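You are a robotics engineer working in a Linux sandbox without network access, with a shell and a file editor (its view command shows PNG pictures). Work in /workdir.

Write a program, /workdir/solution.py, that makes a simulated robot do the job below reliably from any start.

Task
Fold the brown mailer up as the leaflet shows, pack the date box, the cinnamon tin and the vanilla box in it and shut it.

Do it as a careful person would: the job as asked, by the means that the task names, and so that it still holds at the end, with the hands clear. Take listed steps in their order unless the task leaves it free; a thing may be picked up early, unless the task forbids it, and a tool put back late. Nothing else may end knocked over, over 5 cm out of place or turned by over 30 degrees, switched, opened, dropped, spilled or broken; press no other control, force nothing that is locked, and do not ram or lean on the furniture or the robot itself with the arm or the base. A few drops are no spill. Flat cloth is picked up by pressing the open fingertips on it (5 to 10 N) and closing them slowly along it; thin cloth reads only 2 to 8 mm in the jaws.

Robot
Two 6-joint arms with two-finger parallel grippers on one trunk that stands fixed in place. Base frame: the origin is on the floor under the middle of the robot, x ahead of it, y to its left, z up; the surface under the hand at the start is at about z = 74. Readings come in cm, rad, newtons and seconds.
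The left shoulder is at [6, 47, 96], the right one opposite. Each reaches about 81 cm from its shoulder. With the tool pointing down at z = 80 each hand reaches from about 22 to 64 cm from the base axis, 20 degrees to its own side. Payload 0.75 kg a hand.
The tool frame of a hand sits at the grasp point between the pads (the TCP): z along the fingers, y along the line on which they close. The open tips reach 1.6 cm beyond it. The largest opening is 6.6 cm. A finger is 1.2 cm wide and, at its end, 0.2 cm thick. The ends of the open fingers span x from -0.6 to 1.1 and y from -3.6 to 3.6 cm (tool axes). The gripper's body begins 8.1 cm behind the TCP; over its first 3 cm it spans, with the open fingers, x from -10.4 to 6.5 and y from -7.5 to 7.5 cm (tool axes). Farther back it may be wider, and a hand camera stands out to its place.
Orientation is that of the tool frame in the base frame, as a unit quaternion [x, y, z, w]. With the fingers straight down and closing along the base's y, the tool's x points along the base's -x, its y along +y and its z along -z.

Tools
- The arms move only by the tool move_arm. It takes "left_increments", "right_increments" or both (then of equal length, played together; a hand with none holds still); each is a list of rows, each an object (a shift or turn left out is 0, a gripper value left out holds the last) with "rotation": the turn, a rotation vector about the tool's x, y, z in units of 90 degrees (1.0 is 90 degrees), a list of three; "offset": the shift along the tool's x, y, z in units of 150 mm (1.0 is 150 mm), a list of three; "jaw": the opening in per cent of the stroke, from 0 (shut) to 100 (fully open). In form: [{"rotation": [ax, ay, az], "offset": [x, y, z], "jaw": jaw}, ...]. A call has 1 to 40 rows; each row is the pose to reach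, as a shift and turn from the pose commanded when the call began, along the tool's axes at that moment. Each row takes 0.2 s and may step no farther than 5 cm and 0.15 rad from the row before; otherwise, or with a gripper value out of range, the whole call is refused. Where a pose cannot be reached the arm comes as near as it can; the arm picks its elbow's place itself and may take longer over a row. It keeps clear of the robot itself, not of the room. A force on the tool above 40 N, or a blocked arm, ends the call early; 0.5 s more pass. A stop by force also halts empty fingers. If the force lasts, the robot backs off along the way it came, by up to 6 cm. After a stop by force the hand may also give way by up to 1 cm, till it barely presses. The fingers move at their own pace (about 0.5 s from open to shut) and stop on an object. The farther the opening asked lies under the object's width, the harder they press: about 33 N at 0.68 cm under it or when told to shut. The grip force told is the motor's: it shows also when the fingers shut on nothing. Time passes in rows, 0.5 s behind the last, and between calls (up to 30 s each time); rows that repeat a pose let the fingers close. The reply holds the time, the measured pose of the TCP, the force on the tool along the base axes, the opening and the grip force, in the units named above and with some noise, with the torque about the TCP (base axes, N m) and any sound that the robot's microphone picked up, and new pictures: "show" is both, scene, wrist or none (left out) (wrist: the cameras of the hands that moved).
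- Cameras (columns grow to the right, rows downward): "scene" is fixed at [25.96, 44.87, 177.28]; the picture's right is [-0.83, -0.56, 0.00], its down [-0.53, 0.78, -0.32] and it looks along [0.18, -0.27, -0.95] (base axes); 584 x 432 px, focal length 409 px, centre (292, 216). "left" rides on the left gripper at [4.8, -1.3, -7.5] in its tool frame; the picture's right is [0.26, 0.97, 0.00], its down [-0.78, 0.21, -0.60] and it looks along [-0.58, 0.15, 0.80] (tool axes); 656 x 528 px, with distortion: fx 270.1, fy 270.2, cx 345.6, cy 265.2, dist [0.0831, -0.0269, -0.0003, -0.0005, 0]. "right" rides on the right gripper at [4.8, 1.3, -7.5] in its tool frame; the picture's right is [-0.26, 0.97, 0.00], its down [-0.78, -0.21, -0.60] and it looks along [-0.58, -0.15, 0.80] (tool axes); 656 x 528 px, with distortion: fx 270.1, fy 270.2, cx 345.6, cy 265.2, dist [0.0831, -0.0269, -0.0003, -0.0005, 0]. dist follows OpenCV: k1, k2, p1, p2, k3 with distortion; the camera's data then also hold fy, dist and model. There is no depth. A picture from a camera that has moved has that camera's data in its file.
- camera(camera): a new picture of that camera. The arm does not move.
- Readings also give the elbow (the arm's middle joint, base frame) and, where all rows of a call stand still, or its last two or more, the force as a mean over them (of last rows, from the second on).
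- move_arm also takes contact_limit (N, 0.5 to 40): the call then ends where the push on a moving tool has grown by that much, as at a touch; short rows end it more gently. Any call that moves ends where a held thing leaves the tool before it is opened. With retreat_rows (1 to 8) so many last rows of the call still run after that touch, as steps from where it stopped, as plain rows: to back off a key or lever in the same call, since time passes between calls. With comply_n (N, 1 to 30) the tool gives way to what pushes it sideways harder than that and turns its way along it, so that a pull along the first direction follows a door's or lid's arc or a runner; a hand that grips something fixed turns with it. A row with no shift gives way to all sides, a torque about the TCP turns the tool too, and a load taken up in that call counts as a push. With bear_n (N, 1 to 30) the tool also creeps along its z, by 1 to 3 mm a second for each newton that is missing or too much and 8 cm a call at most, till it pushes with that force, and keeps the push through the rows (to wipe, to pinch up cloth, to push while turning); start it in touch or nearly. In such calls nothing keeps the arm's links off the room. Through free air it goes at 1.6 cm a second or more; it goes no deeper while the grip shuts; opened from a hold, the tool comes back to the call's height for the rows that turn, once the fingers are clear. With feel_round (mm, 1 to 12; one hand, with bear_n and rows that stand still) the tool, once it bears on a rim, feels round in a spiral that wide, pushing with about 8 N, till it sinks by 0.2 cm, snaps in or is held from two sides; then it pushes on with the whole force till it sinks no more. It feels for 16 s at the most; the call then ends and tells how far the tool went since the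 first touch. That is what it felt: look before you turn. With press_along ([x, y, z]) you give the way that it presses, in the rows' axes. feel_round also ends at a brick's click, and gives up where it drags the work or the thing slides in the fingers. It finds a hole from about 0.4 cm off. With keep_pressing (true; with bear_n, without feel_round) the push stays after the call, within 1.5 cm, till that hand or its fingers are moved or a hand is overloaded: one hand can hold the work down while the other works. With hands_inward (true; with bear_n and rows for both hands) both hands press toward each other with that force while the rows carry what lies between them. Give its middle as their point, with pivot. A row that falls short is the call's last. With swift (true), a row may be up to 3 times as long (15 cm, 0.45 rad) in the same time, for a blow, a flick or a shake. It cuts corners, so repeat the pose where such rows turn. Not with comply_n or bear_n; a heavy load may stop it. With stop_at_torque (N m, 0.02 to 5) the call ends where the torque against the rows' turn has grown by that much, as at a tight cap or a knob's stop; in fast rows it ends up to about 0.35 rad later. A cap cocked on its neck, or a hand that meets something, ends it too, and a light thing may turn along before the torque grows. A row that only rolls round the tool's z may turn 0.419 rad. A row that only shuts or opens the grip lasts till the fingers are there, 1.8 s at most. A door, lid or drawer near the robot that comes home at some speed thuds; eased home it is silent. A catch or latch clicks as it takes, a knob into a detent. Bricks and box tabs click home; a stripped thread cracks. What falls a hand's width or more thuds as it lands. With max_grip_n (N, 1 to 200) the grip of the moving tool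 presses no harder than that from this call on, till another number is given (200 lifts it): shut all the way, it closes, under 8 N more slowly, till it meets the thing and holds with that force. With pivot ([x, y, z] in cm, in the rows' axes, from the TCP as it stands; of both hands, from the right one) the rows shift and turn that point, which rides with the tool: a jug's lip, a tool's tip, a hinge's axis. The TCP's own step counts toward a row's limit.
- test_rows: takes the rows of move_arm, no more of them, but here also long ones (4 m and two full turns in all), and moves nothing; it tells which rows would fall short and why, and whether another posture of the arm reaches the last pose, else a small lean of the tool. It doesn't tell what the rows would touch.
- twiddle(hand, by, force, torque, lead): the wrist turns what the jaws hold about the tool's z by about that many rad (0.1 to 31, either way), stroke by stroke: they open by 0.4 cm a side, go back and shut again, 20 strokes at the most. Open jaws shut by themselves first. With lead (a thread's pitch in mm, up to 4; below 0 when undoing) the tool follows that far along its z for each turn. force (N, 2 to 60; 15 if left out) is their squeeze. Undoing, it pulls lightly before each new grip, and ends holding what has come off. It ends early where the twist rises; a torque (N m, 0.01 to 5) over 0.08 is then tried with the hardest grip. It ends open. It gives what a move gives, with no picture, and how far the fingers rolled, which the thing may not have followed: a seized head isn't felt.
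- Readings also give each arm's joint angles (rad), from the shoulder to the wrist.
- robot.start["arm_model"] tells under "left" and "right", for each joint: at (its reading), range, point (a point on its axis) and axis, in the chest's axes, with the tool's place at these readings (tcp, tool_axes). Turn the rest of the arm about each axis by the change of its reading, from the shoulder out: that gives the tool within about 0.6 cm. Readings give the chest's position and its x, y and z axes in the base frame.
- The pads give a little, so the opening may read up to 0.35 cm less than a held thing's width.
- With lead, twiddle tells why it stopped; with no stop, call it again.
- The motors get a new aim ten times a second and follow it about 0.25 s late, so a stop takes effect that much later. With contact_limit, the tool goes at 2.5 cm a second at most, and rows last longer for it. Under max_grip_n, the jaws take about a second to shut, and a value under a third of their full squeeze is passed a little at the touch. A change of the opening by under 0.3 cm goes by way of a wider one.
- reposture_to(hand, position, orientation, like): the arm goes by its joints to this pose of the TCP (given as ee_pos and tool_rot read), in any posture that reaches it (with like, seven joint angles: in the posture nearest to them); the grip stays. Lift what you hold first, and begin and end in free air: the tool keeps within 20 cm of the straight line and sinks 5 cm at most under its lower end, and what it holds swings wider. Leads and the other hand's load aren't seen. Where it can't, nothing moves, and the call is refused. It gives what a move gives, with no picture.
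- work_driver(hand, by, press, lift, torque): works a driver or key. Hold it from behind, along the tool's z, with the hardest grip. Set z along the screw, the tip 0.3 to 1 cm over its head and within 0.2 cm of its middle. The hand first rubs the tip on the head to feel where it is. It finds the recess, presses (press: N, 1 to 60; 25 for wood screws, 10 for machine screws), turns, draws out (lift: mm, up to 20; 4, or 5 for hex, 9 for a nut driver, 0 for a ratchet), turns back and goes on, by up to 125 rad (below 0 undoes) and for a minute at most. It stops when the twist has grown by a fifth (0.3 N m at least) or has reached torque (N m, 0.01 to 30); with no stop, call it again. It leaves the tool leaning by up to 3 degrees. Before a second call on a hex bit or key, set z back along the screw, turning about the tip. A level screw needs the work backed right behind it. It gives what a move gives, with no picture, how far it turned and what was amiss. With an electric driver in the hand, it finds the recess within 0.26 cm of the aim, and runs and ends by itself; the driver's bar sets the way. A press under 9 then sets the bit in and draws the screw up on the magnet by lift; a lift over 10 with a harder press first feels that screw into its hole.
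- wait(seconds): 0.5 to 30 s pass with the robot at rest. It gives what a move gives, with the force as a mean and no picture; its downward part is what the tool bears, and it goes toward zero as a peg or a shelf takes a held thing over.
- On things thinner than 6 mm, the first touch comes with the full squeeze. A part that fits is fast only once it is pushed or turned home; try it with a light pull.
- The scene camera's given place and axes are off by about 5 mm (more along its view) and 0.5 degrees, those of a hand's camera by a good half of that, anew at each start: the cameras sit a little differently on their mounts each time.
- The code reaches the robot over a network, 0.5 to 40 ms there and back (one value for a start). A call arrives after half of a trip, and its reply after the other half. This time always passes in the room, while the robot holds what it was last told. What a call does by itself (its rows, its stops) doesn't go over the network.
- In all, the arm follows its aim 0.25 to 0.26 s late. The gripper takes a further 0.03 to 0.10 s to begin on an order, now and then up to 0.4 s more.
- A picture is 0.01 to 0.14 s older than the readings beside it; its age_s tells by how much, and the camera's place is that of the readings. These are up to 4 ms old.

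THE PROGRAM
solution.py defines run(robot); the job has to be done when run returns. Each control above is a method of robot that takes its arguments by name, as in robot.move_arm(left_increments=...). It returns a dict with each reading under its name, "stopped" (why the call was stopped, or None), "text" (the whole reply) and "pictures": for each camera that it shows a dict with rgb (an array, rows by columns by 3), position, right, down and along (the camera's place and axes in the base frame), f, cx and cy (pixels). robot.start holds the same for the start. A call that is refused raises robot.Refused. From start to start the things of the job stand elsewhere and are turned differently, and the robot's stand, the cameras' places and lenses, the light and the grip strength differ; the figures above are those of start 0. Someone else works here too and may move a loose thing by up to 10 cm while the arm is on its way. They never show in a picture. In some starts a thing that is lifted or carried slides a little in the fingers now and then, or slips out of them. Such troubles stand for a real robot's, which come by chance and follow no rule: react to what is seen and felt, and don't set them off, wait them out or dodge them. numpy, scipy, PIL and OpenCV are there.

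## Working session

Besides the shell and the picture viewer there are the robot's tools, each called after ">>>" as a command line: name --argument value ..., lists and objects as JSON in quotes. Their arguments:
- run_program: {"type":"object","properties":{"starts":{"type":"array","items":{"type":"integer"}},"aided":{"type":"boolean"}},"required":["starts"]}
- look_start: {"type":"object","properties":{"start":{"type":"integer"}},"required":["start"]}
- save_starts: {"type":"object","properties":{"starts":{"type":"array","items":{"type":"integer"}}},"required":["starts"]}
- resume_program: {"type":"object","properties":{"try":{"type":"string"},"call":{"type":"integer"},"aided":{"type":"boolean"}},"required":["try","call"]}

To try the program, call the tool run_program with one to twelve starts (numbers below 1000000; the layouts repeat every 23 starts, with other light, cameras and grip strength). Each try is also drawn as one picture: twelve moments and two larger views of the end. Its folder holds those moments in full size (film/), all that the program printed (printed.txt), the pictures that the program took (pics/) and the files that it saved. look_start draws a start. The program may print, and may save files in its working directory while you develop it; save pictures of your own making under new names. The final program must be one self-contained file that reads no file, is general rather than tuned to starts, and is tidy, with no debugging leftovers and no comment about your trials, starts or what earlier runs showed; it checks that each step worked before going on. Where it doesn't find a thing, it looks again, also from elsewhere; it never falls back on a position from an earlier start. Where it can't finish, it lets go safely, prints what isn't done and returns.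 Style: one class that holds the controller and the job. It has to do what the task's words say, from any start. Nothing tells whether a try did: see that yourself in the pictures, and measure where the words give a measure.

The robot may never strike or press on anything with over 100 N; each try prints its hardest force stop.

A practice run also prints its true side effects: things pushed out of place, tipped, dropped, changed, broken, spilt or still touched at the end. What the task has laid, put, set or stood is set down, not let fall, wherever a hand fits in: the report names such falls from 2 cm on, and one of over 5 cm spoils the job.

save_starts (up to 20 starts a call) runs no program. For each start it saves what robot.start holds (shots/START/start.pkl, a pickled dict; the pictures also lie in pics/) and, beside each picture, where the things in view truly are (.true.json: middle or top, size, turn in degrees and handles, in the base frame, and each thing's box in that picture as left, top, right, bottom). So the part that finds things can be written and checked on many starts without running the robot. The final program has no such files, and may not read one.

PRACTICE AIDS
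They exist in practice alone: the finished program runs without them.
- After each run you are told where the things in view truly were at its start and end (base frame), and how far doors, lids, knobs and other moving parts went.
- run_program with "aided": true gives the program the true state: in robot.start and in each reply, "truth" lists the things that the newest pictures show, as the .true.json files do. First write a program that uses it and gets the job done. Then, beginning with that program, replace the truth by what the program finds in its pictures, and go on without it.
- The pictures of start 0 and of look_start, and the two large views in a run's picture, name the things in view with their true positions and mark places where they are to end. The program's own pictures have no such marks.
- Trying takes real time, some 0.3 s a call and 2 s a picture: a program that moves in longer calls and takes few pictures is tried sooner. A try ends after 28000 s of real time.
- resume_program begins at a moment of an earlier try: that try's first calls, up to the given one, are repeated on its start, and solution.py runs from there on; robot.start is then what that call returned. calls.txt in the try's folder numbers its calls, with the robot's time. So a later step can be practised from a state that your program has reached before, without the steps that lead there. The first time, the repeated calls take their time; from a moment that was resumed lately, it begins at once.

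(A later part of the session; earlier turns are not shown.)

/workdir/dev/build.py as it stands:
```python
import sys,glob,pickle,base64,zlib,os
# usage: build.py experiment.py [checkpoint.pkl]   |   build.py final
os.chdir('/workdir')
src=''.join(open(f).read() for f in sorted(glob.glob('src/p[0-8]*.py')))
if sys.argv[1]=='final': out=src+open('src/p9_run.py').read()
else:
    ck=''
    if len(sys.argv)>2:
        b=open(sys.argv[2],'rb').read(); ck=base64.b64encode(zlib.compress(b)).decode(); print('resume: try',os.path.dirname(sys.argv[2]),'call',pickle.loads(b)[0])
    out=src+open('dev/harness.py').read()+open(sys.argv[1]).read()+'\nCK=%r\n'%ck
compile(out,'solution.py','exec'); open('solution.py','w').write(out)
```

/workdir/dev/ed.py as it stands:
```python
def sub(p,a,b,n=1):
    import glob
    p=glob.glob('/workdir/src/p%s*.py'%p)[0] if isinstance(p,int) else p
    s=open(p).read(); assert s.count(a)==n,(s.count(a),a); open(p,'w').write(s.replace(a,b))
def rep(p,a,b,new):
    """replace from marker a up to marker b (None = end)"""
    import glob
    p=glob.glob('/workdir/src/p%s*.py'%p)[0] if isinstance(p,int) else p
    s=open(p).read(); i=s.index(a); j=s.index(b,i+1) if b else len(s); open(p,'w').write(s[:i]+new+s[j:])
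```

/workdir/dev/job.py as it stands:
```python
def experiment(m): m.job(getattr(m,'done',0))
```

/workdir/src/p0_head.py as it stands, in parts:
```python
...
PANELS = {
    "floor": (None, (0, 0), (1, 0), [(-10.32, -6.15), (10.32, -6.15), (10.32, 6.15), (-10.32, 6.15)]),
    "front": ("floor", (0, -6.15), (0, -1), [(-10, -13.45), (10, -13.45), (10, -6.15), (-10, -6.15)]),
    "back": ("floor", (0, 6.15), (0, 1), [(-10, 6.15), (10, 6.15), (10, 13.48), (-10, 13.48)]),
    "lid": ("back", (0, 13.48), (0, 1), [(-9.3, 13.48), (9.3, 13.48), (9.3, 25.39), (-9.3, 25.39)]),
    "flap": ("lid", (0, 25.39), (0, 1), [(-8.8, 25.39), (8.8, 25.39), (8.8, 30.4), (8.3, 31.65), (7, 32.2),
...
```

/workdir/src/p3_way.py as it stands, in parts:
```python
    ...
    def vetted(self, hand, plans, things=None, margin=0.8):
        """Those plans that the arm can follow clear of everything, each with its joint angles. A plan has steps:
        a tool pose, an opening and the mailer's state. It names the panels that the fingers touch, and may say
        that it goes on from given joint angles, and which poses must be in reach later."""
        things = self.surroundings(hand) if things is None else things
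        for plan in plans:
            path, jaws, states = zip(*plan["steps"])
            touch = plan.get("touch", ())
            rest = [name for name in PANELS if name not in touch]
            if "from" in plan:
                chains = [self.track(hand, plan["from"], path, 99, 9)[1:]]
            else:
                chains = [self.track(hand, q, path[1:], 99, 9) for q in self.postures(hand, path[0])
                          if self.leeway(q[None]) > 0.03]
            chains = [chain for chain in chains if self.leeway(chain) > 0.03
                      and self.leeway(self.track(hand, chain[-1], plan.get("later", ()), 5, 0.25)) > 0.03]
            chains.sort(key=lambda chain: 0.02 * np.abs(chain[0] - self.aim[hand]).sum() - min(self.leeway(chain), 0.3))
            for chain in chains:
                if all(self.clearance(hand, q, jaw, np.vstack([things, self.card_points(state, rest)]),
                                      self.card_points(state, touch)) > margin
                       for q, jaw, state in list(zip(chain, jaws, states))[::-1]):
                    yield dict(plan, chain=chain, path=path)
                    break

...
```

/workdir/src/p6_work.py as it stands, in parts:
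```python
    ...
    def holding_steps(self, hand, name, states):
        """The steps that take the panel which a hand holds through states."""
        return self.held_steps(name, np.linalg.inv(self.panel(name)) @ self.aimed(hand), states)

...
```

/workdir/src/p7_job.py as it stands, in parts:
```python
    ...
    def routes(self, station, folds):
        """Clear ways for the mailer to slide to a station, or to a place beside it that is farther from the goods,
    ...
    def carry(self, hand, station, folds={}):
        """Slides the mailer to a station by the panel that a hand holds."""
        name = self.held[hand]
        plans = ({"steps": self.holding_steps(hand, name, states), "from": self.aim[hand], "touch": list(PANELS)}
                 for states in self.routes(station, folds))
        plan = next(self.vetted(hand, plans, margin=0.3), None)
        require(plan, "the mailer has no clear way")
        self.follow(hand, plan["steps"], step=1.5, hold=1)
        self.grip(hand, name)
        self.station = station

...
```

```bash
cd /workdir/dev && export OMP_NUM_THREADS=1 && python3 - <<'E'
from ed import *
sub(3,'''            rest = [name for name in PANELS if name not in touch]
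''','''            rest = plan.get("avoid", [name for name in PANELS if name not in touch])
''')
sub(7,'''        plans = ({"steps": self.holding_steps(hand, name, states), "from": self.aim[hand], "touch": list(PANELS)}
                 for states in self.routes(station, folds))''','''        plans = ({"steps": self.holding_steps(hand, name, states), "from": self.aim[hand], "avoid": [],
                  "touch": [name, "floor", "lid", "flap"]} for states in self.routes(station, folds))''')
E
cd .. && python3 dev/build.py dev/job.py
```

```text
(no output)
```

```bash
cd /workdir && grep -n '"avoid"' src/*.py && tail -3 solution.py && ls runs | tail -3
```

```text
src/p3_way.py:110:            rest = plan.get("avoid", [name for name in PANELS if name not in touch])
src/p7_job.py:63:        plans = ({"steps": self.holding_steps(hand, name, states), "from": self.aim[hand], "avoid": [],
def experiment(m): m.job(getattr(m,'done',0))

CK=''
057_start2
057_start9
058_start21
```

>>> run_program --starts '[0,1,2,9,13,21,16,5]' --aided true

```text
start 0: the program ran to its end; ended at 246 s after 143 calls; force stops 0; side effects: none; picture: runs/059_start0/film.png
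truly, at the start (base frame, cm): brown mailer middle [35.3, 30.4, 74.1], turned -91.0 degrees; date box middle [36.7, -4.6, 76.4], turned -166.0 degrees; brown mailer inside top [35.7, 30.4, 74.3], turned -91.0 degrees; cinnamon tin middle [39.3, -12.7, 76.4], turned -162.0 degrees; vanilla box middle [41.6, -20.0, 76.4], turned -159.0 degrees; brown mailer right outer wall middle [35.2, 16.4, 74.1], turned to 0.0 degrees (shut 90.0, open 0.0); goods board middle [39.1, -12.2, 74.8], turned -162.0 degrees; brown mailer right front ear middle [25.5, 17.8, 74.1], turned to -0.0 degrees (shut 90.0, open 0.0); brown mailer right wall top middle [35.1, 12.4, 74.1], turned to 0.0 degrees (shut 90.0, open 0.0); brown mailer front wall middle [25.6, 30.5, 74.1], turned to 0.0 degrees (shut 90.0, open 0.0); brown mailer right back ear middle [44.8, 17.5, 74.1], turned to 0.0 degrees (shut 90.0, open 0.0); brown mailer back wall middle [45.2, 30.3, 74.1], turned to -0.0 degrees (shut 90.0, open 0.0); brown mailer right inner wall middle [35.1, 8.5, 74.1], turned to 0.0 degrees (shut 90.0, open 0.0); brown mailer right lid wing middle [54.6, 18.2, 74.1], turned to 0.0 degrees (shut 90.0, open 0.0); brown mailer left outer wall middle [35.5, 44.4, 74.1], turned to 0.0 degrees (shut 90.0, open 0.0); brown mailer lid middle [54.8, 30.1, 74.1], turned to -0.0 degrees (shut 90.0, open 0.0)
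truly, at the end (base frame, cm): brown mailer middle [37.2, 28.3, 74.2], turned -90.0 degrees; date box middle [36.7, -4.6, 76.4], turned -166.0 degrees; brown mailer inside top [37.6, 28.3, 74.3], turned -90.0 degrees; cinnamon tin middle [39.3, -12.7, 76.4], turned -162.0 degrees; vanilla box middle [41.6, -20.0, 76.4], turned -159.0 degrees; brown mailer left inner wall middle [37.2, 50.2, 74.2], turned to -0.1 degrees (shut 90.0, open 0.0); brown mailer left wall top middle [37.2, 46.3, 74.2], turned to 0.7 degrees (shut 90.0, open 0.0); brown mailer left outer wall middle [37.2, 42.3, 74.2], turned to -0.0 degrees (shut 90.0, open 0.0); brown mailer left front ear middle [27.5, 41.1, 74.2], turned to 1.2 degrees (shut 90.0, open 0.0); brown mailer left back ear middle [46.6, 41.0, 75.6], turned to -2.0 degrees (shut 90.0, open 0.0); brown mailer left lid wing middle [55.1, 40.1, 80.4], turned to 11.5 degrees (shut 90.0, open 0.0); red napkin middle [60.3, 76.2, 77.5]; brown mailer front wall middle [27.4, 28.3, 74.2], turned to 0.2 degrees (shut 90.0, open 0.0); brown mailer back wall middle [46.6, 28.3, 75.7], turned to 25.9 degrees (shut 90.0, open 0.0); brown mailer lid middle [55.3, 28.2, 79.9], turned to -0.8 degrees (shut 90.0, open 0.0)
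truly, parts that move: brown mailer right outer wall turns from 90 (shut) to 0 (open) degrees: 0 at the start, -5.9 to 1.3 on the way, -1.4 at the end; brown mailer right front ear turns from 90 (shut) to 0 (open) degrees: -0 at the start, -0 to 1.2 on the way, 0.8 at the end; brown mailer right wall top turns from 90 (shut) to 0 (open) degrees: 0 at the start, -0.9 to 0.6 on the way, 0 at the end; brown mailer front wall turns from 90 (shut) to 0 (open) degrees: 0 at the start, 0 to 0.4 on the way, 0.2 at the end; brown mailer right back ear turns from 90 (shut) to 0 (open) degrees: 0 at the start, -74.1 to 2.1 on the way, -2 at the end; brown mailer back wall turns from 90 (shut) to 0 (open) degrees: -0 at the start, -0.4 to 96.4 on the way, 25.9 at the end; brown mailer right inner wall turns from 90 (shut) to 0 (open) degrees: 0 at the start, -0.7 to 0.9 on the way, -0.1 at the end; brown mailer right lid wing turns from 90 (shut) to 0 (open) degrees: 0 at the start, 0 to 1.4 on the way, 1.1 at the end
!! [114] t=171 the left wall locked: the right hand cannot get to its work (lock_side>raise_front>pinch>begin)
!! [125] t=189 the left wall locked: the mailer cannot be dragged (lock_side>raise_front>take_ear>fetch)
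!! [131] t=207 the left wall locked: the mailer cannot be dragged (lock_side>raise_front>take_ear>fetch)
!! [137] t=222 the left wall locked: the mailer cannot be dragged (lock_side>raise_front>take_ear>fetch)
!! [143] t=238 the left wall locked: the mailer cannot be dragged (lock_side>raise_front>take_ear>fetch)
enough

start 1: the program ran to its end; ended at 315 s after 172 calls; force stops 1, the hardest at 41 N; side effects: kit box front is still touched; kit box left side is still touched; kit box left inner is still touched; kit box left dust is still touched; picture: runs/059_start1/film.png
truly, at the start (base frame, cm): brown mailer middle [34.6, 19.7, 74.1], turned -80.0 degrees; date box middle [52.7, -15.7, 76.4], turned 149.0 degrees; brown mailer inside top [35.0, 19.8, 74.3], turned -80.0 degrees; cinnamon tin middle [48.8, -23.3, 76.4], turned 153.0 degrees; vanilla box middle [45.2, -30.1, 76.4], turned 156.0 degrees; brown mailer right inner wall middle [38.5, -1.8, 74.1], turned to 0.0 degrees (shut 90.0, open 0.0); brown mailer right wall top middle [37.8, 2.0, 74.1], turned to 0.0 degrees (shut 90.0, open 0.0); brown mailer right outer wall middle [37.1, 6.0, 74.1], turned to -0.0 degrees (shut 90.0, open 0.0); brown mailer front wall middle [25.0, 18.0, 74.1], turned to 0.0 degrees (shut 90.0, open 0.0); brown mailer right front ear middle [27.4, 5.4, 74.1], turned to -0.0 degrees (shut 90.0, open 0.0); goods board middle [49.0, -22.8, 74.8], turned 152.0 degrees; brown mailer back wall middle [44.2, 21.5, 74.1], turned to -0.0 degrees (shut 90.0, open 0.0); brown mailer right back ear middle [46.4, 8.9, 74.1], turned to 0.0 degrees (shut 90.0, open 0.0); brown mailer left front ear middle [22.8, 30.5, 74.1], turned to -0.0 degrees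 (shut 90.0, open 0.0); brown mailer left outer wall middle [32.1, 33.5, 74.1], turned to 0.0 degrees (shut 90.0, open 0.0); brown mailer left back ear middle [41.8, 34.0, 74.1], turned to 0.0 degrees (shut 90.0, open 0.0)
truly, at the end (base frame, cm): brown mailer middle [38.3, 21.3, 74.1], turned -96.0 degrees; date box middle [52.7, -15.7, 76.4], turned 149.0 degrees; brown mailer inside top [38.7, 21.2, 74.3], turned -96.0 degrees; cinnamon tin middle [48.8, -23.3, 76.4], turned 153.0 degrees; vanilla box middle [45.2, -30.1, 76.4], turned 156.0 degrees; brown mailer left wall top middle [39.4, 31.4, 81.8], turned to 23.5 degrees (shut 90.0, open 0.0); brown mailer left inner wall middle [39.1, 28.5, 79.8], turned to 106.0 degrees (shut 90.0, open 0.0); brown mailer left outer wall middle [39.4, 31.6, 77.8], turned to 90.0 degrees (shut 90.0, open 0.0); brown mailer right front ear middle [30.9, 9.2, 77.7], turned to 0.8 degrees (shut 90.0, open 0.0); brown mailer left back ear middle [44.0, 30.7, 78.4], turned to 90.7 degrees (shut 90.0, open 0.0); brown mailer left front ear middle [36.0, 31.6, 77.7], turned to 89.6 degrees (shut 90.0, open 0.0); brown mailer front wall middle [32.2, 21.9, 77.8], turned to 89.7 degrees (shut 90.0, open 0.0); brown mailer right outer wall middle [36.9, 7.4, 74.2], turned to 0.4 degrees (shut 90.0, open 0.0); brown mailer left lid wing middle [48.2, 31.1, 87.5], turned to 54.1 degrees (shut 90.0, open 0.0); brown mailer back wall middle [45.6, 20.5, 77.6], turned to 71.2 degrees (shut 90.0, open 0.0); brown mailer right wall top middle [36.5, 3.4, 74.2], turned to -0.2 degrees (shut 90.0, open 0.0)
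truly, parts that move: brown mailer right inner wall turns from 90 (shut) to 0 (open) degrees: 0 at the start, -0.8 to 0.6 on the way, -0.2 at the end; brown mailer right wall top turns from 90 (shut) to 0 (open) degrees: 0 at the start, -1.1 to 0.9 on the way, -0.2 at the end; brown mailer right outer wall turns from 90 (shut) to 0 (open) degrees: -0 at the start, -4.8 to 1.2 on the way, 0.4 at the end; brown mailer front wall turns from 90 (shut) to 0 (open) degrees: 0 at the start, 0 to 90.4 on the way, 89.7 at the end; brown mailer right front ear turns from 90 (shut) to 0 (open) degrees: -0 at the start, -0 to 1 on the way, 0.8 at the end; brown mailer back wall turns from 90 (shut) to 0 (open) degrees: -0 at the start, -0.9 to 160.9 on the way, 71.2 at the end; brown mailer right back ear turns from 90 (shut) to 0 (open) degrees: 0 at the start, -74 to 1.3 on the way, -14.7 at the end; brown mailer left front ear turns from 90 (shut) to 0 (open) degrees: -0 at the start, -0 to 141.7 on the way, 89.6 at the end
!! [172] t=315 the left wall locked: stopped in row 5 (left hand): the force on the tool passed its limit at 41 N (the readings (lock_side>roll_side)
  File "solution.py", line 1723, in job
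    self.recover(attempt % 2 == 0)
    ~~~~~~~~~~~~^^^^^^^^^^^^^^^^^^
  File "solution.py", line 1710, in recover
    self.release(["right"] * holds)
                 ~~~~~~~~~~^~~~~~~
TypeError: can't multiply sequence by non-int of type 'numpy.bool'

start 2: the program ran to its end; ended at 294 s after 185 calls; force stops 1, the hardest at 42 N; side effects: none; picture: runs/059_start2/film.png
truly, at the start (base frame, cm): brown mailer middle [39.7, 22.7, 74.1], turned -66.0 degrees; date box middle [41.9, -26.5, 76.4], turned -86.0 degrees; brown mailer inside top [40.1, 22.8, 74.3], turned -66.0 degrees; cinnamon tin middle [50.4, -25.3, 76.4], turned -82.0 degrees; vanilla box middle [58.0, -24.3, 76.4], turned -79.0 degrees; brown mailer front wall middle [30.8, 18.6, 74.1], turned to 0.0 degrees (shut 90.0, open 0.0); brown mailer right front ear middle [36.2, 7.0, 74.1], turned to -0.0 degrees (shut 90.0, open 0.0); brown mailer right outer wall middle [45.5, 9.9, 74.1], turned to 0.0 degrees (shut 90.0, open 0.0); brown mailer back wall middle [48.7, 26.7, 74.1], turned to -0.0 degrees (shut 90.0, open 0.0); brown mailer right wall top middle [47.2, 6.3, 74.1], turned to 0.0 degrees (shut 90.0, open 0.0); brown mailer right back ear middle [53.8, 15.1, 74.1], turned to 0.0 degrees (shut 90.0, open 0.0); brown mailer left front ear middle [25.6, 30.3, 74.1], turned to -0.0 degrees (shut 90.0, open 0.0); brown mailer left outer wall middle [33.9, 35.4, 74.1], turned to 0.0 degrees (shut 90.0, open 0.0); brown mailer right inner wall middle [48.8, 2.7, 74.1], turned to 0.0 degrees (shut 90.0, open 0.0); goods board middle [49.9, -25.4, 74.8], turned -82.0 degrees; brown mailer left back ear middle [43.2, 38.3, 74.1], turned to 0.0 degrees (shut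 90.0, open 0.0)
truly, at the end (base frame, cm): brown mailer middle [45.8, 24.8, 74.1], turned -79.0 degrees; date box middle [41.9, -26.5, 76.4], turned -86.0 degrees; brown mailer inside top [46.2, 24.8, 74.3], turned -79.0 degrees; cinnamon tin middle [50.4, -25.3, 76.4], turned -82.0 degrees; vanilla box middle [58.0, -24.3, 76.4], turned -79.0 degrees; brown mailer left back ear middle [51.2, 38.5, 77.4], turned to -27.9 degrees (shut 90.0, open 0.0); brown mailer left outer wall middle [43.0, 38.5, 74.2], turned to 0.4 degrees (shut 90.0, open 0.0); brown mailer left lid wing middle [51.3, 38.0, 87.3], turned to 1.3 degrees (shut 90.0, open 0.0); brown mailer left wall top middle [42.3, 42.4, 74.2], turned to 0.2 degrees (shut 90.0, open 0.0); brown mailer left inner wall middle [41.5, 46.3, 74.3], turned to 0.1 degrees (shut 90.0, open 0.0); brown mailer back wall middle [52.3, 26.1, 77.8], turned to 81.2 degrees (shut 90.0, open 0.0); brown mailer lid middle [53.7, 26.3, 87.3], turned to 0.7 degrees (shut 90.0, open 0.0); brown mailer left front ear middle [33.8, 35.4, 74.2], turned to 1.1 degrees (shut 90.0, open 0.0); brown mailer front wall middle [36.2, 22.9, 74.2], turned to 0.7 degrees (shut 90.0, open 0.0); brown mailer tuck flap middle [55.0, 26.6, 96.5], turned to -0.0 degrees (shut 90.0, open 0.0); brown mailer right back ear middle [56.0, 14.1, 77.4], turned to -26.9 degrees (shut 90.0, open 0.0)
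truly, parts that move: brown mailer front wall turns from 90 (shut) to 0 (open) degrees: 0 at the start, 0 to 1.2 on the way, 0.7 at the end; brown mailer right front ear turns from 90 (shut) to 0 (open) degrees: -0 at the start, -0 to 1.2 on the way, 0.6 at the end; brown mailer right outer wall turns from 90 (shut) to 0 (open) degrees: 0 at the start, -1.5 to 1.3 on the way, 0.3 at the end; brown mailer back wall turns from 90 (shut) to 0 (open) degrees: -0 at the start, -0 to 158.7 on the way, 81.2 at the end; brown mailer right wall top turns from 90 (shut) to 0 (open) degrees: 0 at the start, -0.9 to 1.3 on the way, -0 at the end; brown mailer right back ear turns from 90 (shut) to 0 (open) degrees: 0 at the start, -68.8 to 1.2 on the way, -26.9 at the end; brown mailer left front ear turns from 90 (shut) to 0 (open) degrees: -0 at the start, -0 to 10.9 on the way, 1.1 at the end; brown mailer left outer wall turns from 90 (shut) to 0 (open) degrees: 0 at the start, -0.4 to 11.6 on the way, 0.4 at the end
!! [105] t=142 the back wall up: stopped in row 25 (left hand): the force on the tool passed its limit at 42 N (the reading (crease_back)
!! [131] t=194 the back wall up: the left hand cannot reach (crease_back>leg)
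!! [151] t=228 the back wall up: the right hand cannot get to its work (crease_back>begin)
!! [169] t=260 the back wall up: the left hand cannot reach (crease_back>leg)
!! [185] t=294 the back wall up: the left back ear is not in the left hand (crease_back>take_ear>pinch>grip)
enough

start 9: the program ran to its end; ended at 304 s after 164 calls; force stops 0; side effects: kit box front is still touched; kit box left side is still touched; kit box left inner is still touched; picture: runs/059_start9/film.png
truly, at the start (base frame, cm): brown mailer middle [38.4, 31.9, 74.1], turned -92.0 degrees; date box middle [35.1, -21.4, 76.4], turned -4.0 degrees; brown mailer inside top [38.8, 31.8, 74.3], turned -92.0 degrees; cinnamon tin middle [35.1, -12.9, 76.4], turned 0.0 degrees; vanilla box middle [35.2, -5.2, 76.4], turned 3.0 degrees; goods board middle [35.1, -13.4, 74.8], turned 0.0 degrees; brown mailer right inner wall middle [37.5, 10.0, 74.1], turned to 0.0 degrees (shut 90.0, open 0.0); brown mailer front wall middle [28.6, 32.3, 74.1], turned to 0.0 degrees (shut 90.0, open 0.0); brown mailer right outer wall middle [37.8, 17.9, 74.1], turned to 0.0 degrees (shut 90.0, open 0.0); brown mailer back wall middle [48.2, 31.5, 74.1], turned to -0.0 degrees (shut 90.0, open 0.0); brown mailer right wall top middle [37.7, 13.9, 74.1], turned to 0.0 degrees (shut 90.0, open 0.0); brown mailer right front ear middle [28.2, 19.5, 74.1], turned to -0.0 degrees (shut 90.0, open 0.0); brown mailer right back ear middle [47.5, 18.7, 74.1], turned to 0.0 degrees (shut 90.0, open 0.0); brown mailer left outer wall middle [38.9, 45.9, 74.1], turned to 0.0 degrees (shut 90.0, open 0.0); brown mailer left front ear middle [29.2, 45.0, 74.1], turned to -0.0 degrees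 (shut 90.0, open 0.0); brown mailer left back ear middle [48.5, 44.2, 74.1], turned to 0.0 degrees (shut 90.0, open 0.0)
truly, at the end (base frame, cm): brown mailer middle [38.6, 26.1, 74.2], turned -94.0 degrees; date box middle [35.1, -21.4, 76.4], turned -4.0 degrees; brown mailer inside top [39.0, 26.1, 74.3], turned -94.0 degrees; cinnamon tin middle [35.1, -12.9, 76.4], turned 0.0 degrees; vanilla box middle [35.2, -5.2, 76.4], turned 3.0 degrees; brown mailer left inner wall middle [39.2, 34.4, 78.2], turned to 67.1 degrees (shut 90.0, open 0.0); brown mailer left outer wall middle [39.3, 36.5, 77.8], turned to 88.9 degrees (shut 90.0, open 0.0); brown mailer left wall top middle [39.3, 36.2, 81.5], turned to 88.9 degrees (shut 90.0, open 0.0); brown mailer left front ear middle [36.0, 36.4, 77.6], turned to 89.5 degrees (shut 90.0, open 0.0); brown mailer left back ear middle [43.0, 35.9, 77.9], turned to 89.4 degrees (shut 90.0, open 0.0); brown mailer right front ear middle [31.6, 13.9, 77.7], turned to 0.8 degrees (shut 90.0, open 0.0); brown mailer front wall middle [32.5, 26.6, 77.8], turned to 90.5 degrees (shut 90.0, open 0.0); brown mailer right outer wall middle [37.6, 12.2, 74.2], turned to 0.4 degrees (shut 90.0, open 0.0); brown mailer left lid wing middle [46.5, 37.5, 87.4], turned to 5.8 degrees (shut 90.0, open 0.0); brown mailer back wall middle [45.0, 25.7, 77.8], turned to 85.4 degrees (shut 90.0, open 0.0); brown mailer right wall top middle [37.3, 8.2, 74.2], turned to -0.1 degrees (shut 90.0, open 0.0)
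truly, parts that move: brown mailer right inner wall turns from 90 (shut) to 0 (open) degrees: 0 at the start, -0.8 to 1 on the way, -0.1 at the end; brown mailer front wall turns from 90 (shut) to 0 (open) degrees: 0 at the start, -1 to 91 on the way, 90.5 at the end; brown mailer right outer wall turns from 90 (shut) to 0 (open) degrees: 0 at the start, -6.5 to 1.5 on the way, 0.4 at the end; brown mailer back wall turns from 90 (shut) to 0 (open) degrees: -0 at the start, -0.6 to 160.8 on the way, 85.4 at the end; brown mailer right wall top turns from 90 (shut) to 0 (open) degrees: 0 at the start, -1.1 to 0.6 on the way, -0.1 at the end; brown mailer right front ear turns from 90 (shut) to 0 (open) degrees: -0 at the start, -0 to 1.2 on the way, 0.8 at the end; brown mailer right back ear turns from 90 (shut) to 0 (open) degrees: 0 at the start, -73.6 to 1.3 on the way, -18.4 at the end; brown mailer left outer wall turns from 90 (shut) to 0 (open) degrees: 0 at the start, -0.3 to 88.9 on the way, 88.9 at the end
!! [164] t=304 the left wall locked: stopped in row 5 (left hand): the held thing left the tool; the commanded pose is now the  (lock_side>roll_side)
  File "solution.py", line 1723, in job
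    self.recover(attempt % 2 == 0)
    ~~~~~~~~~~~~^^^^^^^^^^^^^^^^^^
  File "solution.py", line 1710, in recover
    self.release(["right"] * holds)
                 ~~~~~~~~~~^~~~~~~
TypeError: can't multiply sequence by non-int of type 'numpy.bool'

start 13: the program ran to its end; ended at 188 s after 121 calls; force stops 0; side effects: kit box front is still touched; kit box left dust is still touched; picture: runs/059_start13/film.png
truly, at the start (base frame, cm): brown mailer middle [38.0, 10.7, 74.1], turned -59.0 degrees; date box middle [46.3, -38.8, 76.4], turned 73.0 degrees; brown mailer inside top [38.4, 10.9, 74.3], turned -59.0 degrees; cinnamon tin middle [38.0, -36.8, 76.4], turned 76.0 degrees; vanilla box middle [30.5, -34.9, 76.4], turned 79.0 degrees; goods board middle [38.5, -36.9, 74.8], turned 76.0 degrees; brown mailer front wall middle [29.7, 5.6, 74.1], turned to 0.0 degrees (shut 90.0, open 0.0); brown mailer right front ear middle [36.4, -5.2, 74.1], turned to -0.0 degrees (shut 90.0, open 0.0); brown mailer right outer wall middle [45.3, -1.3, 74.1], turned to 0.0 degrees (shut 90.0, open 0.0); brown mailer right wall top middle [47.3, -4.7, 74.1], turned to 0.0 degrees (shut 90.0, open 0.0); brown mailer back wall middle [46.4, 15.8, 74.1], turned to -0.0 degrees (shut 90.0, open 0.0); brown mailer right back ear middle [52.9, 4.8, 74.1], turned to 0.0 degrees (shut 90.0, open 0.0); brown mailer right inner wall middle [49.4, -8.1, 74.1], turned to 0.0 degrees (shut 90.0, open 0.0); brown mailer left front ear middle [23.2, 16.6, 74.1], turned to -0.0 degrees (shut 90.0, open 0.0); brown mailer left outer wall middle [30.8, 22.7, 74.1], turned to 0.0 degrees (shut 90.0, open 0.0); brown mailer left wall top middle [28.7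, 26.1, 74.1], turned to 0.0 degrees (shut 90.0, open 0.0)
truly, at the end (base frame, cm): brown mailer middle [40.7, 21.9, 78.7], turned -88.0 degrees; date box middle [46.3, -38.8, 76.4], turned 73.0 degrees; brown mailer inside top [41.0, 21.9, 78.5], turned -88.0 degrees; cinnamon tin middle [38.0, -36.8, 76.4], turned 76.0 degrees; vanilla box middle [30.5, -34.9, 76.4], turned 79.0 degrees; brown mailer left back ear middle [47.0, 34.9, 77.1], turned to 4.0 degrees (shut 90.0, open 0.0); brown mailer right front ear middle [34.2, 8.8, 85.3], turned to 0.9 degrees (shut 90.0, open 0.0); brown mailer left lid wing middle [52.7, 33.3, 85.3], turned to 46.2 degrees (shut 90.0, open 0.0); brown mailer front wall middle [33.7, 21.6, 85.5], turned to -0.7 degrees (shut 90.0, open 0.0); brown mailer left outer wall middle [40.2, 35.9, 78.8], turned to 0.4 degrees (shut 90.0, open 0.0); brown mailer left wall top middle [40.1, 39.9, 78.9], turned to 0.4 degrees (shut 90.0, open 0.0); brown mailer back wall middle [47.7, 22.1, 76.9], turned to 88.7 degrees (shut 90.0, open 0.0); brown mailer left inner wall middle [40.0, 43.8, 79.0], turned to -0.0 degrees (shut 90.0, open 0.0); brown mailer right outer wall middle [41.1, 7.9, 78.5], turned to 0.6 degrees (shut 90.0, open 0.0); brown mailer lid middle [54.5, 22.3, 83.7], turned to 1.4 degrees (shut 90.0, open 0.0); brown mailer right wall top middle [41.3, 3.9, 78.5], turned to -0.2 degrees (shut 90.0, open 0.0)
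truly, parts that move: brown mailer front wall turns from 90 (shut) to 0 (open) degrees: 0 at the start, -0.8 to 0.8 on the way, -0.7 at the end; brown mailer right front ear turns from 90 (shut) to 0 (open) degrees: -0 at the start, -0 to 2.3 on the way, 0.9 at the end; brown mailer right outer wall turns from 90 (shut) to 0 (open) degrees: 0 at the start, -4.3 to 2.4 on the way, 0.6 at the end; brown mailer right wall top turns from 90 (shut) to 0 (open) degrees: 0 at the start, -1.7 to 0.9 on the way, -0.2 at the end; brown mailer back wall turns from 90 (shut) to 0 (open) degrees: -0 at the start, -0 to 161.8 on the way, 88.7 at the end; brown mailer right back ear turns from 90 (shut) to 0 (open) degrees: 0 at the start, -76.7 to 2.3 on the way, -43.8 at the end; brown mailer right inner wall turns from 90 (shut) to 0 (open) degrees: 0 at the start, -1.4 to 0 on the way, -1.2 at the end; brown mailer left front ear turns from 90 (shut) to 0 (open) degrees: -0 at the start, -0 to 3.6 on the way, 1.3 at the end
!! [121] t=188 the left wall locked: the left hand cannot reach (lock_side>raise_front>let_go>withdraw>leg)
  File "solution.py", line 1723, in job
    self.recover(attempt % 2 == 0)
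    ~~~~~~~~~~~~^^^^^^^^^^^^^^^^^^
  File "solution.py", line 1710, in recover
    self.release(["right"] * holds)
                 ~~~~~~~~~~^~~~~~~
TypeError: can't multiply sequence by non-int of type 'numpy.bool'

start 21: the program ran to its end; ended at 835 s after 478 calls; force stops 0; side effects: none; picture: runs/059_start21/film.png
truly, at the start (base frame, cm): brown mailer middle [49.8, 30.7, 74.1], turned 6.0 degrees; date box middle [42.3, -9.3, 76.4], turned 150.0 degrees; brown mailer inside top [49.8, 31.1, 74.3], turned 6.0 degrees; cinnamon tin middle [38.5, -16.9, 76.4], turned 154.0 degrees; vanilla box middle [35.0, -23.8, 76.4], turned 157.0 degrees; brown mailer left front ear middle [38.1, 19.8, 74.1], turned to -0.0 degrees (shut 90.0, open 0.0); brown mailer left outer wall middle [35.9, 29.3, 74.1], turned to 0.0 degrees (shut 90.0, open 0.0); brown mailer front wall middle [50.8, 21.0, 74.1], turned to 0.0 degrees (shut 90.0, open 0.0); goods board middle [38.7, -16.4, 74.8], turned 153.0 degrees; brown mailer left wall top middle [31.9, 28.9, 74.1], turned to 0.0 degrees (shut 90.0, open 0.0); brown mailer left inner wall middle [28.0, 28.6, 74.1], turned to 0.0 degrees (shut 90.0, open 0.0); brown mailer left back ear middle [36.2, 39.1, 74.1], turned to 0.0 degrees (shut 90.0, open 0.0); brown mailer back wall middle [48.9, 40.5, 74.1], turned to -0.0 degrees (shut 90.0, open 0.0); brown mailer right front ear middle [63.5, 22.4, 74.1], turned to -0.0 degrees (shut 90.0, open 0.0); brown mailer right outer wall middle [63.8, 32.1, 74.1], turned to 0.0 degrees (shut 90.0, open 0.0); brown mailer left lid wing middle [36.0, 48.9, 74.1], turned to 0.0 degrees (shut 90.0, open 0.0)
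truly, at the end (base frame, cm): brown mailer middle [33.6, 11.0, 74.1], turned -6.0 degrees; date box middle [33.3, 10.8, 75.1], turned 84.0 degrees; brown mailer inside top [33.6, 11.4, 74.3], turned -6.0 degrees; cinnamon tin middle [38.5, -16.9, 76.4], turned 154.0 degrees; vanilla box middle [35.0, -23.8, 76.4], turned 157.0 degrees; red napkin middle [65.3, 71.3, 77.5]; brown mailer tuck flap middle [34.2, 16.8, 96.7], turned to -0.0 degrees (shut 90.0, open 0.0)
truly, parts that move: brown mailer left front ear turns from 90 (shut) to 0 (open) degrees: -0 at the start, -0 to 157.9 on the way, 89.6 at the end; brown mailer left outer wall turns from 90 (shut) to 0 (open) degrees: 0 at the start, 0 to 90.4 on the way, 89.7 at the end; brown mailer front wall turns from 90 (shut) to 0 (open) degrees: 0 at the start, 0 to 90.7 on the way, 89.1 at the end; brown mailer left wall top turns from 90 (shut) to 0 (open) degrees: 0 at the start, 0 to 97.4 on the way, 81.7 at the end; brown mailer left inner wall turns from 90 (shut) to 0 (open) degrees: 0 at the start, 0 to 105.9 on the way, 97.7 at the end; brown mailer left back ear turns from 90 (shut) to 0 (open) degrees: 0 at the start, -63.1 to 152.4 on the way, 89.6 at the end; brown mailer back wall turns from 90 (shut) to 0 (open) degrees: -0 at the start, -0 to 90.8 on the way, 90.5 at the end; brown mailer right front ear turns from 90 (shut) to 0 (open) degrees: -0 at the start, -0 to 149.4 on the way, 89.6 at the end
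!! [378] t=684 the date box packed: the date box is not in the mailer (pack>check_packed)
!! [403] t=720 the date box packed: the date box is not to be seen (pack>take)
!! [428] t=757 the date box packed: the date box is not to be seen (pack>take)
!! [453] t=795 the date box packed: the date box is not to be seen (pack>take)
!! [478] t=832 the date box packed: the date box is not to be seen (pack>take)
enough

start 16: the program ran to its end; ended at 500 s after 259 calls; force stops 0; side effects: kit box front is still touched; kit box right side is still touched; kit box right inner is still touched; picture: runs/059_start16/film.png
truly, at the start (base frame, cm): brown mailer middle [34.4, 32.0, 74.1], turned -114.0 degrees; date box middle [34.6, -19.7, 76.4], turned -46.0 degrees; brown mailer inside top [34.8, 31.9, 74.3], turned -114.0 degrees; cinnamon tin middle [40.3, -13.4, 76.4], turned -42.0 degrees; vanilla box middle [45.5, -7.7, 76.4], turned -39.0 degrees; brown mailer back wall middle [43.4, 28.1, 74.1], turned to -0.0 degrees (shut 90.0, open 0.0); brown mailer front wall middle [25.5, 35.9, 74.1], turned to 0.0 degrees (shut 90.0, open 0.0); brown mailer left outer wall middle [40.0, 44.9, 74.1], turned to 0.0 degrees (shut 90.0, open 0.0); brown mailer left back ear middle [48.4, 39.9, 74.1], turned to 0.0 degrees (shut 90.0, open 0.0); brown mailer right outer wall middle [28.8, 19.2, 74.1], turned to 0.0 degrees (shut 90.0, open 0.0); brown mailer left front ear middle [30.7, 47.6, 74.1], turned to -0.0 degrees (shut 90.0, open 0.0); brown mailer right back ear middle [38.2, 16.5, 74.1], turned to 0.0 degrees (shut 90.0, open 0.0); brown mailer left wall top middle [41.6, 48.5, 74.1], turned to 0.0 degrees (shut 90.0, open 0.0); brown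 mailer right front ear middle [20.5, 24.2, 74.1], turned to -0.0 degrees (shut 90.0, open 0.0); brown mailer lid middle [52.3, 24.2, 74.1], turned to -0.0 degrees (shut 90.0, open 0.0); brown mailer right wall top middle [27.2, 15.5, 74.1], turned to 0.0 degrees (shut 90.0, open 0.0)
truly, at the end (base frame, cm): brown mailer middle [34.2, 17.9, 74.1], turned 64.0 degrees; date box middle [34.6, -19.7, 76.4], turned -46.0 degrees; brown mailer inside top [33.8, 18.1, 74.3], turned 64.0 degrees; cinnamon tin middle [40.3, -13.4, 76.4], turned -42.0 degrees; vanilla box middle [45.5, -7.7, 76.4], turned -39.0 degrees; brown mailer right inner wall middle [37.8, 25.4, 78.2], turned to 69.6 degrees (shut 90.0, open 0.0); brown mailer right outer wall middle [38.8, 27.3, 77.8], turned to 88.8 degrees (shut 90.0, open 0.0); brown mailer right front ear middle [41.7, 25.4, 77.8], turned to 89.5 degrees (shut 90.0, open 0.0); brown mailer right wall top middle [38.6, 27.0, 81.5], turned to 86.7 degrees (shut 90.0, open 0.0); brown mailer front wall middle [39.8, 15.2, 77.8], turned to 88.2 degrees (shut 90.0, open 0.0); brown mailer right back ear middle [35.3, 28.6, 77.9], turned to 89.4 degrees (shut 90.0, open 0.0); brown mailer left front ear middle [32.9, 7.4, 77.8], turned to 89.6 degrees (shut 90.0, open 0.0); brown mailer left wall top middle [29.8, 8.9, 81.5], turned to 77.4 degrees (shut 90.0, open 0.0); brown mailer left inner wall middle [30.0, 9.3, 78.0], turned to 101.9 degrees (shut 90.0, open 0.0); brown mailer left outer wall middle [29.7, 8.6, 77.8], turned to 89.7 degrees (shut 90.0, open 0.0); brown mailer left back ear middle [26.5, 10.6, 77.9], turned to 89.5 degrees (shut 90.0, open 0.0)
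truly, parts that move: brown mailer back wall turns from 90 (shut) to 0 (open) degrees: -0 at the start, -0.3 to 97.6 on the way, 83.8 at the end; brown mailer front wall turns from 90 (shut) to 0 (open) degrees: 0 at the start, 0 to 91.1 on the way, 88.2 at the end; brown mailer left outer wall turns from 90 (shut) to 0 (open) degrees: 0 at the start, -0.5 to 90.3 on the way, 89.7 at the end; brown mailer left back ear turns from 90 (shut) to 0 (open) degrees: 0 at the start, -68.4 to 151.8 on the way, 89.5 at the end; brown mailer right outer wall turns from 90 (shut) to 0 (open) degrees: 0 at the start, -6.7 to 88.8 on the way, 88.8 at the end; brown mailer left front ear turns from 90 (shut) to 0 (open) degrees: -0 at the start, -0 to 157.1 on the way, 89.6 at the end; brown mailer right back ear turns from 90 (shut) to 0 (open) degrees: 0 at the start, -74.9 to 153.1 on the way, 89.4 at the end; brown mailer left wall top turns from 90 (shut) to 0 (open) degrees: 0 at the start, 0 to 88.1 on the way, 77.4 at the end
!! [259] t=500 the right wall locked: stopped in row 5 (left hand): the held thing left the tool; the commanded pose is now the  (lock_side>roll_side)
  File "solution.py", line 1723, in job
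    self.recover(attempt % 2 == 0)
    ~~~~~~~~~~~~^^^^^^^^^^^^^^^^^^
  File "solution.py", line 1710, in recover
    self.release(["right"] * holds)
                 ~~~~~~~~~~^~~~~~~
TypeError: can't multiply sequence by non-int of type 'numpy.bool'

start 5: the program ran to its end; ended at 749 s after 411 calls; force stops 0; side effects: kit box front is still touched; picture: runs/059_start5/film.png
truly, at the start (base frame, cm): brown mailer middle [36.3, 28.6, 74.1], turned -66.0 degrees; date box middle [59.5, -12.3, 76.4], turned 81.0 degrees; brown mailer inside top [36.7, 28.8, 74.3], turned -66.0 degrees; cinnamon tin middle [51.0, -11.5, 76.4], turned 84.0 degrees; vanilla box middle [43.4, -10.7, 76.4], turned 87.0 degrees; brown mailer back wall middle [45.3, 32.5, 74.1], turned to -0.0 degrees (shut 90.0, open 0.0); brown mailer lid middle [54.2, 36.4, 74.1], turned to -0.0 degrees (shut 90.0, open 0.0); brown mailer left back ear middle [40.1, 44.2, 74.1], turned to 0.0 degrees (shut 90.0, open 0.0); brown mailer left lid wing middle [49.4, 47.3, 74.1], turned to 0.0 degrees (shut 90.0, open 0.0); brown mailer left outer wall middle [30.7, 41.4, 74.1], turned to 0.0 degrees (shut 90.0, open 0.0); brown mailer tuck flap middle [62.7, 40.1, 74.1], turned to -0.0 degrees (shut 90.0, open 0.0); brown mailer right back ear middle [50.3, 20.8, 74.1], turned to 0.0 degrees (shut 90.0, open 0.0); brown mailer right lid wing middle [58.9, 25.4, 74.1], turned to 0.0 degrees (shut 90.0, open 0.0); brown mailer left wall top middle [29.1, 45.1, 74.1], turned to 0.0 degrees (shut 90.0, open 0.0); brown mailer left inner wall middle [27.6, 48.7, 74.1], turned to 0.0 degrees (shut 90.0, open 0.0); brown mailer right outer wall middle [41.9, 15.8, 74.1],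 turned to 0.0 degrees (shut 90.0, open 0.0)
truly, at the end (base frame, cm): brown mailer middle [33.6, 11.1, 74.1], turned -6.0 degrees; date box middle [33.2, 11.8, 75.1], turned 85.0 degrees; brown mailer inside top [33.6, 11.5, 74.3], turned -6.0 degrees; cinnamon tin middle [51.0, -11.5, 76.4], turned 84.0 degrees; vanilla box middle [43.4, -10.7, 76.4], turned 87.0 degrees; brown mailer front wall middle [33.0, 4.9, 77.8], turned to 88.3 degrees (shut 90.0, open 0.0); brown mailer right front ear middle [43.2, 6.7, 77.7], turned to 89.6 degrees (shut 90.0, open 0.0); brown mailer left front ear middle [23.3, 8.6, 77.7], turned to 89.6 degrees (shut 90.0, open 0.0); brown mailer right inner wall middle [43.2, 10.2, 78.0], turned to 98.6 degrees (shut 90.0, open 0.0); brown mailer right wall top middle [43.5, 10.1, 81.5], turned to 80.7 degrees (shut 90.0, open 0.0); brown mailer left inner wall middle [24.0, 12.0, 78.0], turned to 99.4 degrees (shut 90.0, open 0.0); brown mailer left wall top middle [23.6, 12.1, 81.5], turned to 79.9 degrees (shut 90.0, open 0.0); brown mailer right outer wall middle [43.9, 10.1, 77.8], turned to 89.7 degrees (shut 90.0, open 0.0); brown mailer left outer wall middle [23.3, 12.1, 77.8], turned to 89.7 degrees (shut 90.0, open 0.0); brown mailer back wall middle [34.2, 17.2, 77.8], turned to 89.8 degrees (shut 90.0, open 0.0); brown mailer right back ear middle [43.9, 13.5, 77.7], turned to 89.6 degrees (shut 90.0, open 0.0)
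truly, parts that move: brown mailer back wall turns from 90 (shut) to 0 (open) degrees: -0 at the start, -0.1 to 94.9 on the way, 89.8 at the end; brown mailer lid turns from 90 (shut) to 0 (open) degrees: -0 at the start, -6.6 to 0.6 on the way, 0.4 at the end; brown mailer left back ear turns from 90 (shut) to 0 (open) degrees: 0 at the start, -66.6 to 151.9 on the way, 89.6 at the end; brown mailer left lid wing turns from 90 (shut) to 0 (open) degrees: 0 at the start, 0 to 145.9 on the way, 86.8 at the end; brown mailer left outer wall turns from 90 (shut) to 0 (open) degrees: 0 at the start, -0.3 to 90.4 on the way, 89.7 at the end; brown mailer tuck flap turns from 90 (shut) to 0 (open) degrees: -0 at the start, -0 to -0 on the way, -0 at the end; brown mailer right back ear turns from 90 (shut) to 0 (open) degrees: 0 at the start, -73.3 to 151.6 on the way, 89.6 at the end; brown mailer right lid wing turns from 90 (shut) to 0 (open) degrees: 0 at the start, 0 to 164.8 on the way, 98.5 at the end
!! [336] t=636 the date box packed: the date box is not in the mailer (pack>check_packed)
!! [352] t=661 the date box packed: the mailer has no clear way (pack>bring_to>carry)
!! [372] t=690 the date box packed: the mailer has no clear way (pack>bring_to>carry)
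!! [391] t=719 the date box packed: the mailer has no clear way (pack>bring_to>carry)
!! [411] t=749 the date box packed: the mailer has no clear way (pack>bring_to>carry)
enough
```

```bash
cd /workdir
cut -c1-190 runs/059_start21/log.txt | head -90
```

```text
   [48] _reached (49.5 30.9 6) moved [0. 0. 0.] [0. 0. 0.] 
== ck s1 call 48 t=52
   [52] touch_down (49.6 30.9 6) moved [0.1 0.  0. ] [0. 0. 0.] 
   [63] fetch (34.3 25.6 -52) moved [ 0.6 -1.   0. ] [ 0.  0. 16.] 
   [67] touch_down (34.3 25.5 -52) moved [0.1 0.  0. ] [0. 0. 0.] 
   [74] scoop_ear (34.4 25.7 -52) moved [0.  0.1 0. ] [0. 0. 0.] 
   [91] ploughed 8 l tip [-14.2  10.9   5.1] err [-0.2 -0.1 -0.1] F [ 1.7  1.4 -1.2] w 6.59
   [114] ploughed 8 l tip [-13.6  10.4   4.5] err [ 0.1 -0.1 -0.1] F [ 2.1  1.1 -1.8] w 6.6
   [130] ploughed 8 l tip [-11.2   7.8   2.7] err [-0.1 -0.1 -0.1] F [ 2.3  0.6 -1.7] w 6.6
   [144] crease_back (41.0 27.4 -103) moved [0.6 0.1 0. ] [0. 0. 3.] back=91 lid=-4 Lbackear=-2
   [156] crease_back (39.5 28.5 -114) moved [-0.8 -1.7  1. ] [ -2.  -5. -11.] back=97 lid=-9 Lwing=-6 Rbackear=-41  ERR [-0.1 -0.1 -0.4] [-1.  1.  0.] back 90 not 97 lid -0 not -9 Lbackear 9
== ck s2 call 156 t=220
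   [159] raise_front (39.5 27.0 -93) moved [-0.5  0.8  1. ] [ 4. -5.  2.] back=81 Lbackear=39 Lwing=-7 Rbackear=-14  ERR [-0.1  0.3 -0.1] [0. 1. 0.] back 74 not 81 lid -0 not -7 Lwing 2 not 
   [176] raise_front (37.4 27.1 -93) moved [-0.1 -0.2  0. ] [0. 0. 1.] back=77 Lbackear=6 Lwing=-1 Rbackear=-14
   [185] fold_ear (37.5 27.1 -93) moved [0.  0.1 0. ] [0. 0. 0.] back=82 Lbackear=93
   [197] fold_ear (37.6 27.1 -93) moved [0.  0.1 0. ] [0. 0. 0.] Lfrontear=97
   [199] raise_flap (37.5 26.9 -94) moved [ 0.2 -0.2  0.3] [0. 2. 0.] 
   [210] raise_flap (37.9 26.7 -94) moved [0.3 0.4 0. ] [ 0.  0. -1.] back=87 Louter=43
   [220] heard: click, click
   [221] rolled: clicks 2 l tip [-10.   -0.7   3.8] err [0.1 0.3 0.2] F [ 1.4  3.4 -0.1] w 0.83
   [227] roll_side (37.9 26.8 -94) moved [-0.1  0.   0. ] [0. 0. 0.] Louter=90 Ltop=79 Linner=100  ERR [-0.1 -0.1 -0.1] [0. 0. 0.] Lfrontear 90 not 97
== ck s3 call 227 t=376
   [247] bring_to (35.0 18.2 64) moved [0.2 0.  0. ] [0. 0. 0.] front=84 back=86 Rfrontear=-2 Rbackear=-18
   [251] begin (35.0 18.2 64) moved [0. 0. 0.] [0. 0. 0.] 
   [255] hold_front (35.0 18.2 64) moved [0. 0. 0.] [0. 0. 0.] 
   [263] fold_ear (35.0 18.2 64) moved [0. 0. 0.] [0. 0. 0.] Rbackear=91
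   [272] fold_ear (35.0 18.2 64) moved [0. 0. 0.] [0. 0. 0.] Rfrontear=92
   [274] raise_flap (35.5 18.1 64) moved [ 0.2 -0.7  0.3] [-1. -2.  0.] lid=3  ERR [ 0.1 -0.2 -0.5] [-6. -1.  1.] front 84 not 78
   [286] raise_flap (34.6 18.1 64) moved [-0.2  0.4  0. ] [0. 0. 1.] lid=4 Router=44  ERR [0.1 0.  0. ] [0. 0. 0.] lid -0 not 4
   [295] heard: click, click
   [296] rolled: clicks 2 l tip [10.1 -1.1  3.6] err [ 0.1 -0.1  0. ] F [-0.5 -2.2  1.6] w 0.84
   [303] roll_side (34.6 18.5 63) moved [0.3 0.1 0. ] [ 0.  0. -1.] Router=91 Rtop=77 Rinner=99
== ck s4 call 303 t=543
   [304] fold_wing (34.4 18.3 63) moved [-0.2  0.1  0. ] [0. 0. 0.] Rwing=2  ERR [0.  0.3 0. ] [ 0.  0. -1.] 
   [316] fold_wing (34.7 18.3 64) moved [ 0.1 -0.2  0. ] [0. 0. 1.] back=94 lid=-4 Rwing=100
   [322] fold_wing (34.7 18.3 64) moved [0. 0. 0.] [0. 0. 0.] 
== ck s5 call 322 t=587
   [327] begin (34.7 18.3 64) moved [0. 0. 0.] [0. 0. 0.] 
   [331] hold_front (34.7 18.5 63) moved [0.2 0.1 0. ] [ 0.  0. -1.] 
   [332] fold_wing (34.7 18.3 64) moved [-0.1 -0.1  0. ] [0. 0. 0.] Lwing=-4  ERR [ 0.1 -0.3  0. ] [0. 0. 0.] 
   [344] fold_wing (34.5 18.4 64) moved [0.  0.2 0. ] [0. 0. 1.] lid=-8 Lwing=87  ERR [ 0.  -0.1  0. ] [0. 0. 0.] back 90 not 97
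== ck s6 call 344 t=634
   [353] bring_to (33.0 11.0 -4) moved [0. 0. 0.] [0. 0. 1.] front=90 back=101
   [358] take date box seen [-0.1  0.1] r tip [  9.6 -18.7  10.7] err [-0.3  0.2  0.1] F [-4.8 -4.3  0.2] w 6.6
   [361] gripped r tip [  9.8 -18.9   2.2] err [-0.2  0.1  0. ] F [-0.9 -0.7  2.9] w 4.88
   [367] slid -0.07 r tip [ 0.1  1.2 10.5] err [ 0.1  0.  -0. ] F [-1.5 -6.5 -1.4] w 4.88
   [369] down r tip [-0.   1.3  1. ] err [-0.   0.1  0.1] F [-2.5 -7.7  4.7] w 4.88
   [378] check_packed (33.0 11.1 -4) moved [0. 0. 0.] [0. 0. 0.] 
!! [378] t=684 the date box packed: the date box is not in the mailer (pack>check_packed)
== ck f378 call 378 t=684
   [383] recover (33.0 11.1 -4) moved [0.  0.1 0. ] [0. 0. 0.] front=90 back=103 lid=-14 flap=-7 Lwing=89 Rwing=104
   [389] begin (33.0 11.0 -5) moved [ 0.  -0.1  0. ] [ 0.  0. -1.]   ERR [-0.1  0.2  0.1] [3. 0. 0.] lid 0 not -14 flap -0 not -7 Lwing 84 not 89 Rwing 99 not 104
   [393] hold_front (33.0 11.6 -5) moved [0.  0.4 0. ] [0. 0. 0.]   ERR [-0.1  0.1  0. ] [0. 0. 0.] back 90 not 103
   [402] bring_to (33.2 11.0 -4) moved [0.2 0.  0. ] [0. 0. 1.] front=90 back=103
!! [403] t=720 the date box packed: the date box is not to be seen (pack>take)
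== ck f403 call 403 t=720
   [408] recover (33.2 11.0 -4) moved [0. 0. 0.] [0. 0. 0.] front=89 back=103 lid=-14 flap=-7 Lwing=92 Rwing=102
   [414] begin (33.2 10.8 -4) moved [ 0.  -0.1  0. ] [0. 0. 0.]   ERR [-0.1  0.2  0.2] [4. 0. 0.] lid 0 not -14 flap -0 not -7 Lwing 84 not 92
   [418] hold_front (33.2 11.2 -4) moved [0.  0.2 0. ] [0. 0. 0.]   ERR [-0.1  0.   0. ] [0. 0. 0.] back 90 not 103
   [427] bring_to (33.2 11.4 -5) moved [0.2 0.4 0. ] [0. 0. 0.] front=89 back=104
!! [428] t=757 the date box packed: the date box is not to be seen (pack>take)
== ck f428 call 428 t=757
   [433] recover (33.2 11.4 -5) moved [0. 0. 0.] [0. 0. 0.] front=89 back=104 lid=-15 flap=-7 Lwing=93 Rwing=104
   [439] begin (33.3 11.3 -5) moved [ 0.1 -0.2  0. ] [0. 0. 0.]   ERR [0.  0.2 0.2] [5. 0. 0.] lid 1 not -15 flap -0 not -7 Lwing 84 not 93 Rwing 99 not 104
   [443] hold_front (33.3 11.6 -5) moved [0.1 0.2 0. ] [0. 0. 0.]   ERR [-0.1  0.2  0. ] [0. 0. 0.] back 90 not 104 lid 0 not -15
   [452] bring_to (33.4 11.4 -5) moved [0.4 0.4 0. ] [0. 0. 0.] front=90 back=104
!! [453] t=795 the date box packed: the date box is not to be seen (pack>take)
== ck f453 call 453 t=795
   [458] recover (33.4 11.4 -5) moved [0. 0. 0.] [0. 0. 0.] front=90 back=103 lid=-13 flap=-7 Lwing=91 Rwing=106
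   [464] begin (33.3 11.3 -5) moved [-0.1 -0.1  0. ] [0. 0. 0.]   ERR [0.  0.2 0.2] [4. 0. 0.] lid 0 not -13 flap -0 not -7 Lwing 84 not 91 Rwing 99 not 106
   [468] hold_front (33.4 11.6 -5) moved [0.  0.2 0. ] [0. 0. 0.]   ERR [0. 0. 0.] [0. 0. 0.] back 90 not 103
   [477] bring_to (33.3 11.2 -5) moved [0.3 0.2 0. ] [0. 0. 0.] front=90 back=103
!! [478] t=832 the date box packed: the date box is not to be seen (pack>take)
== ck f478 call 478 t=832
```

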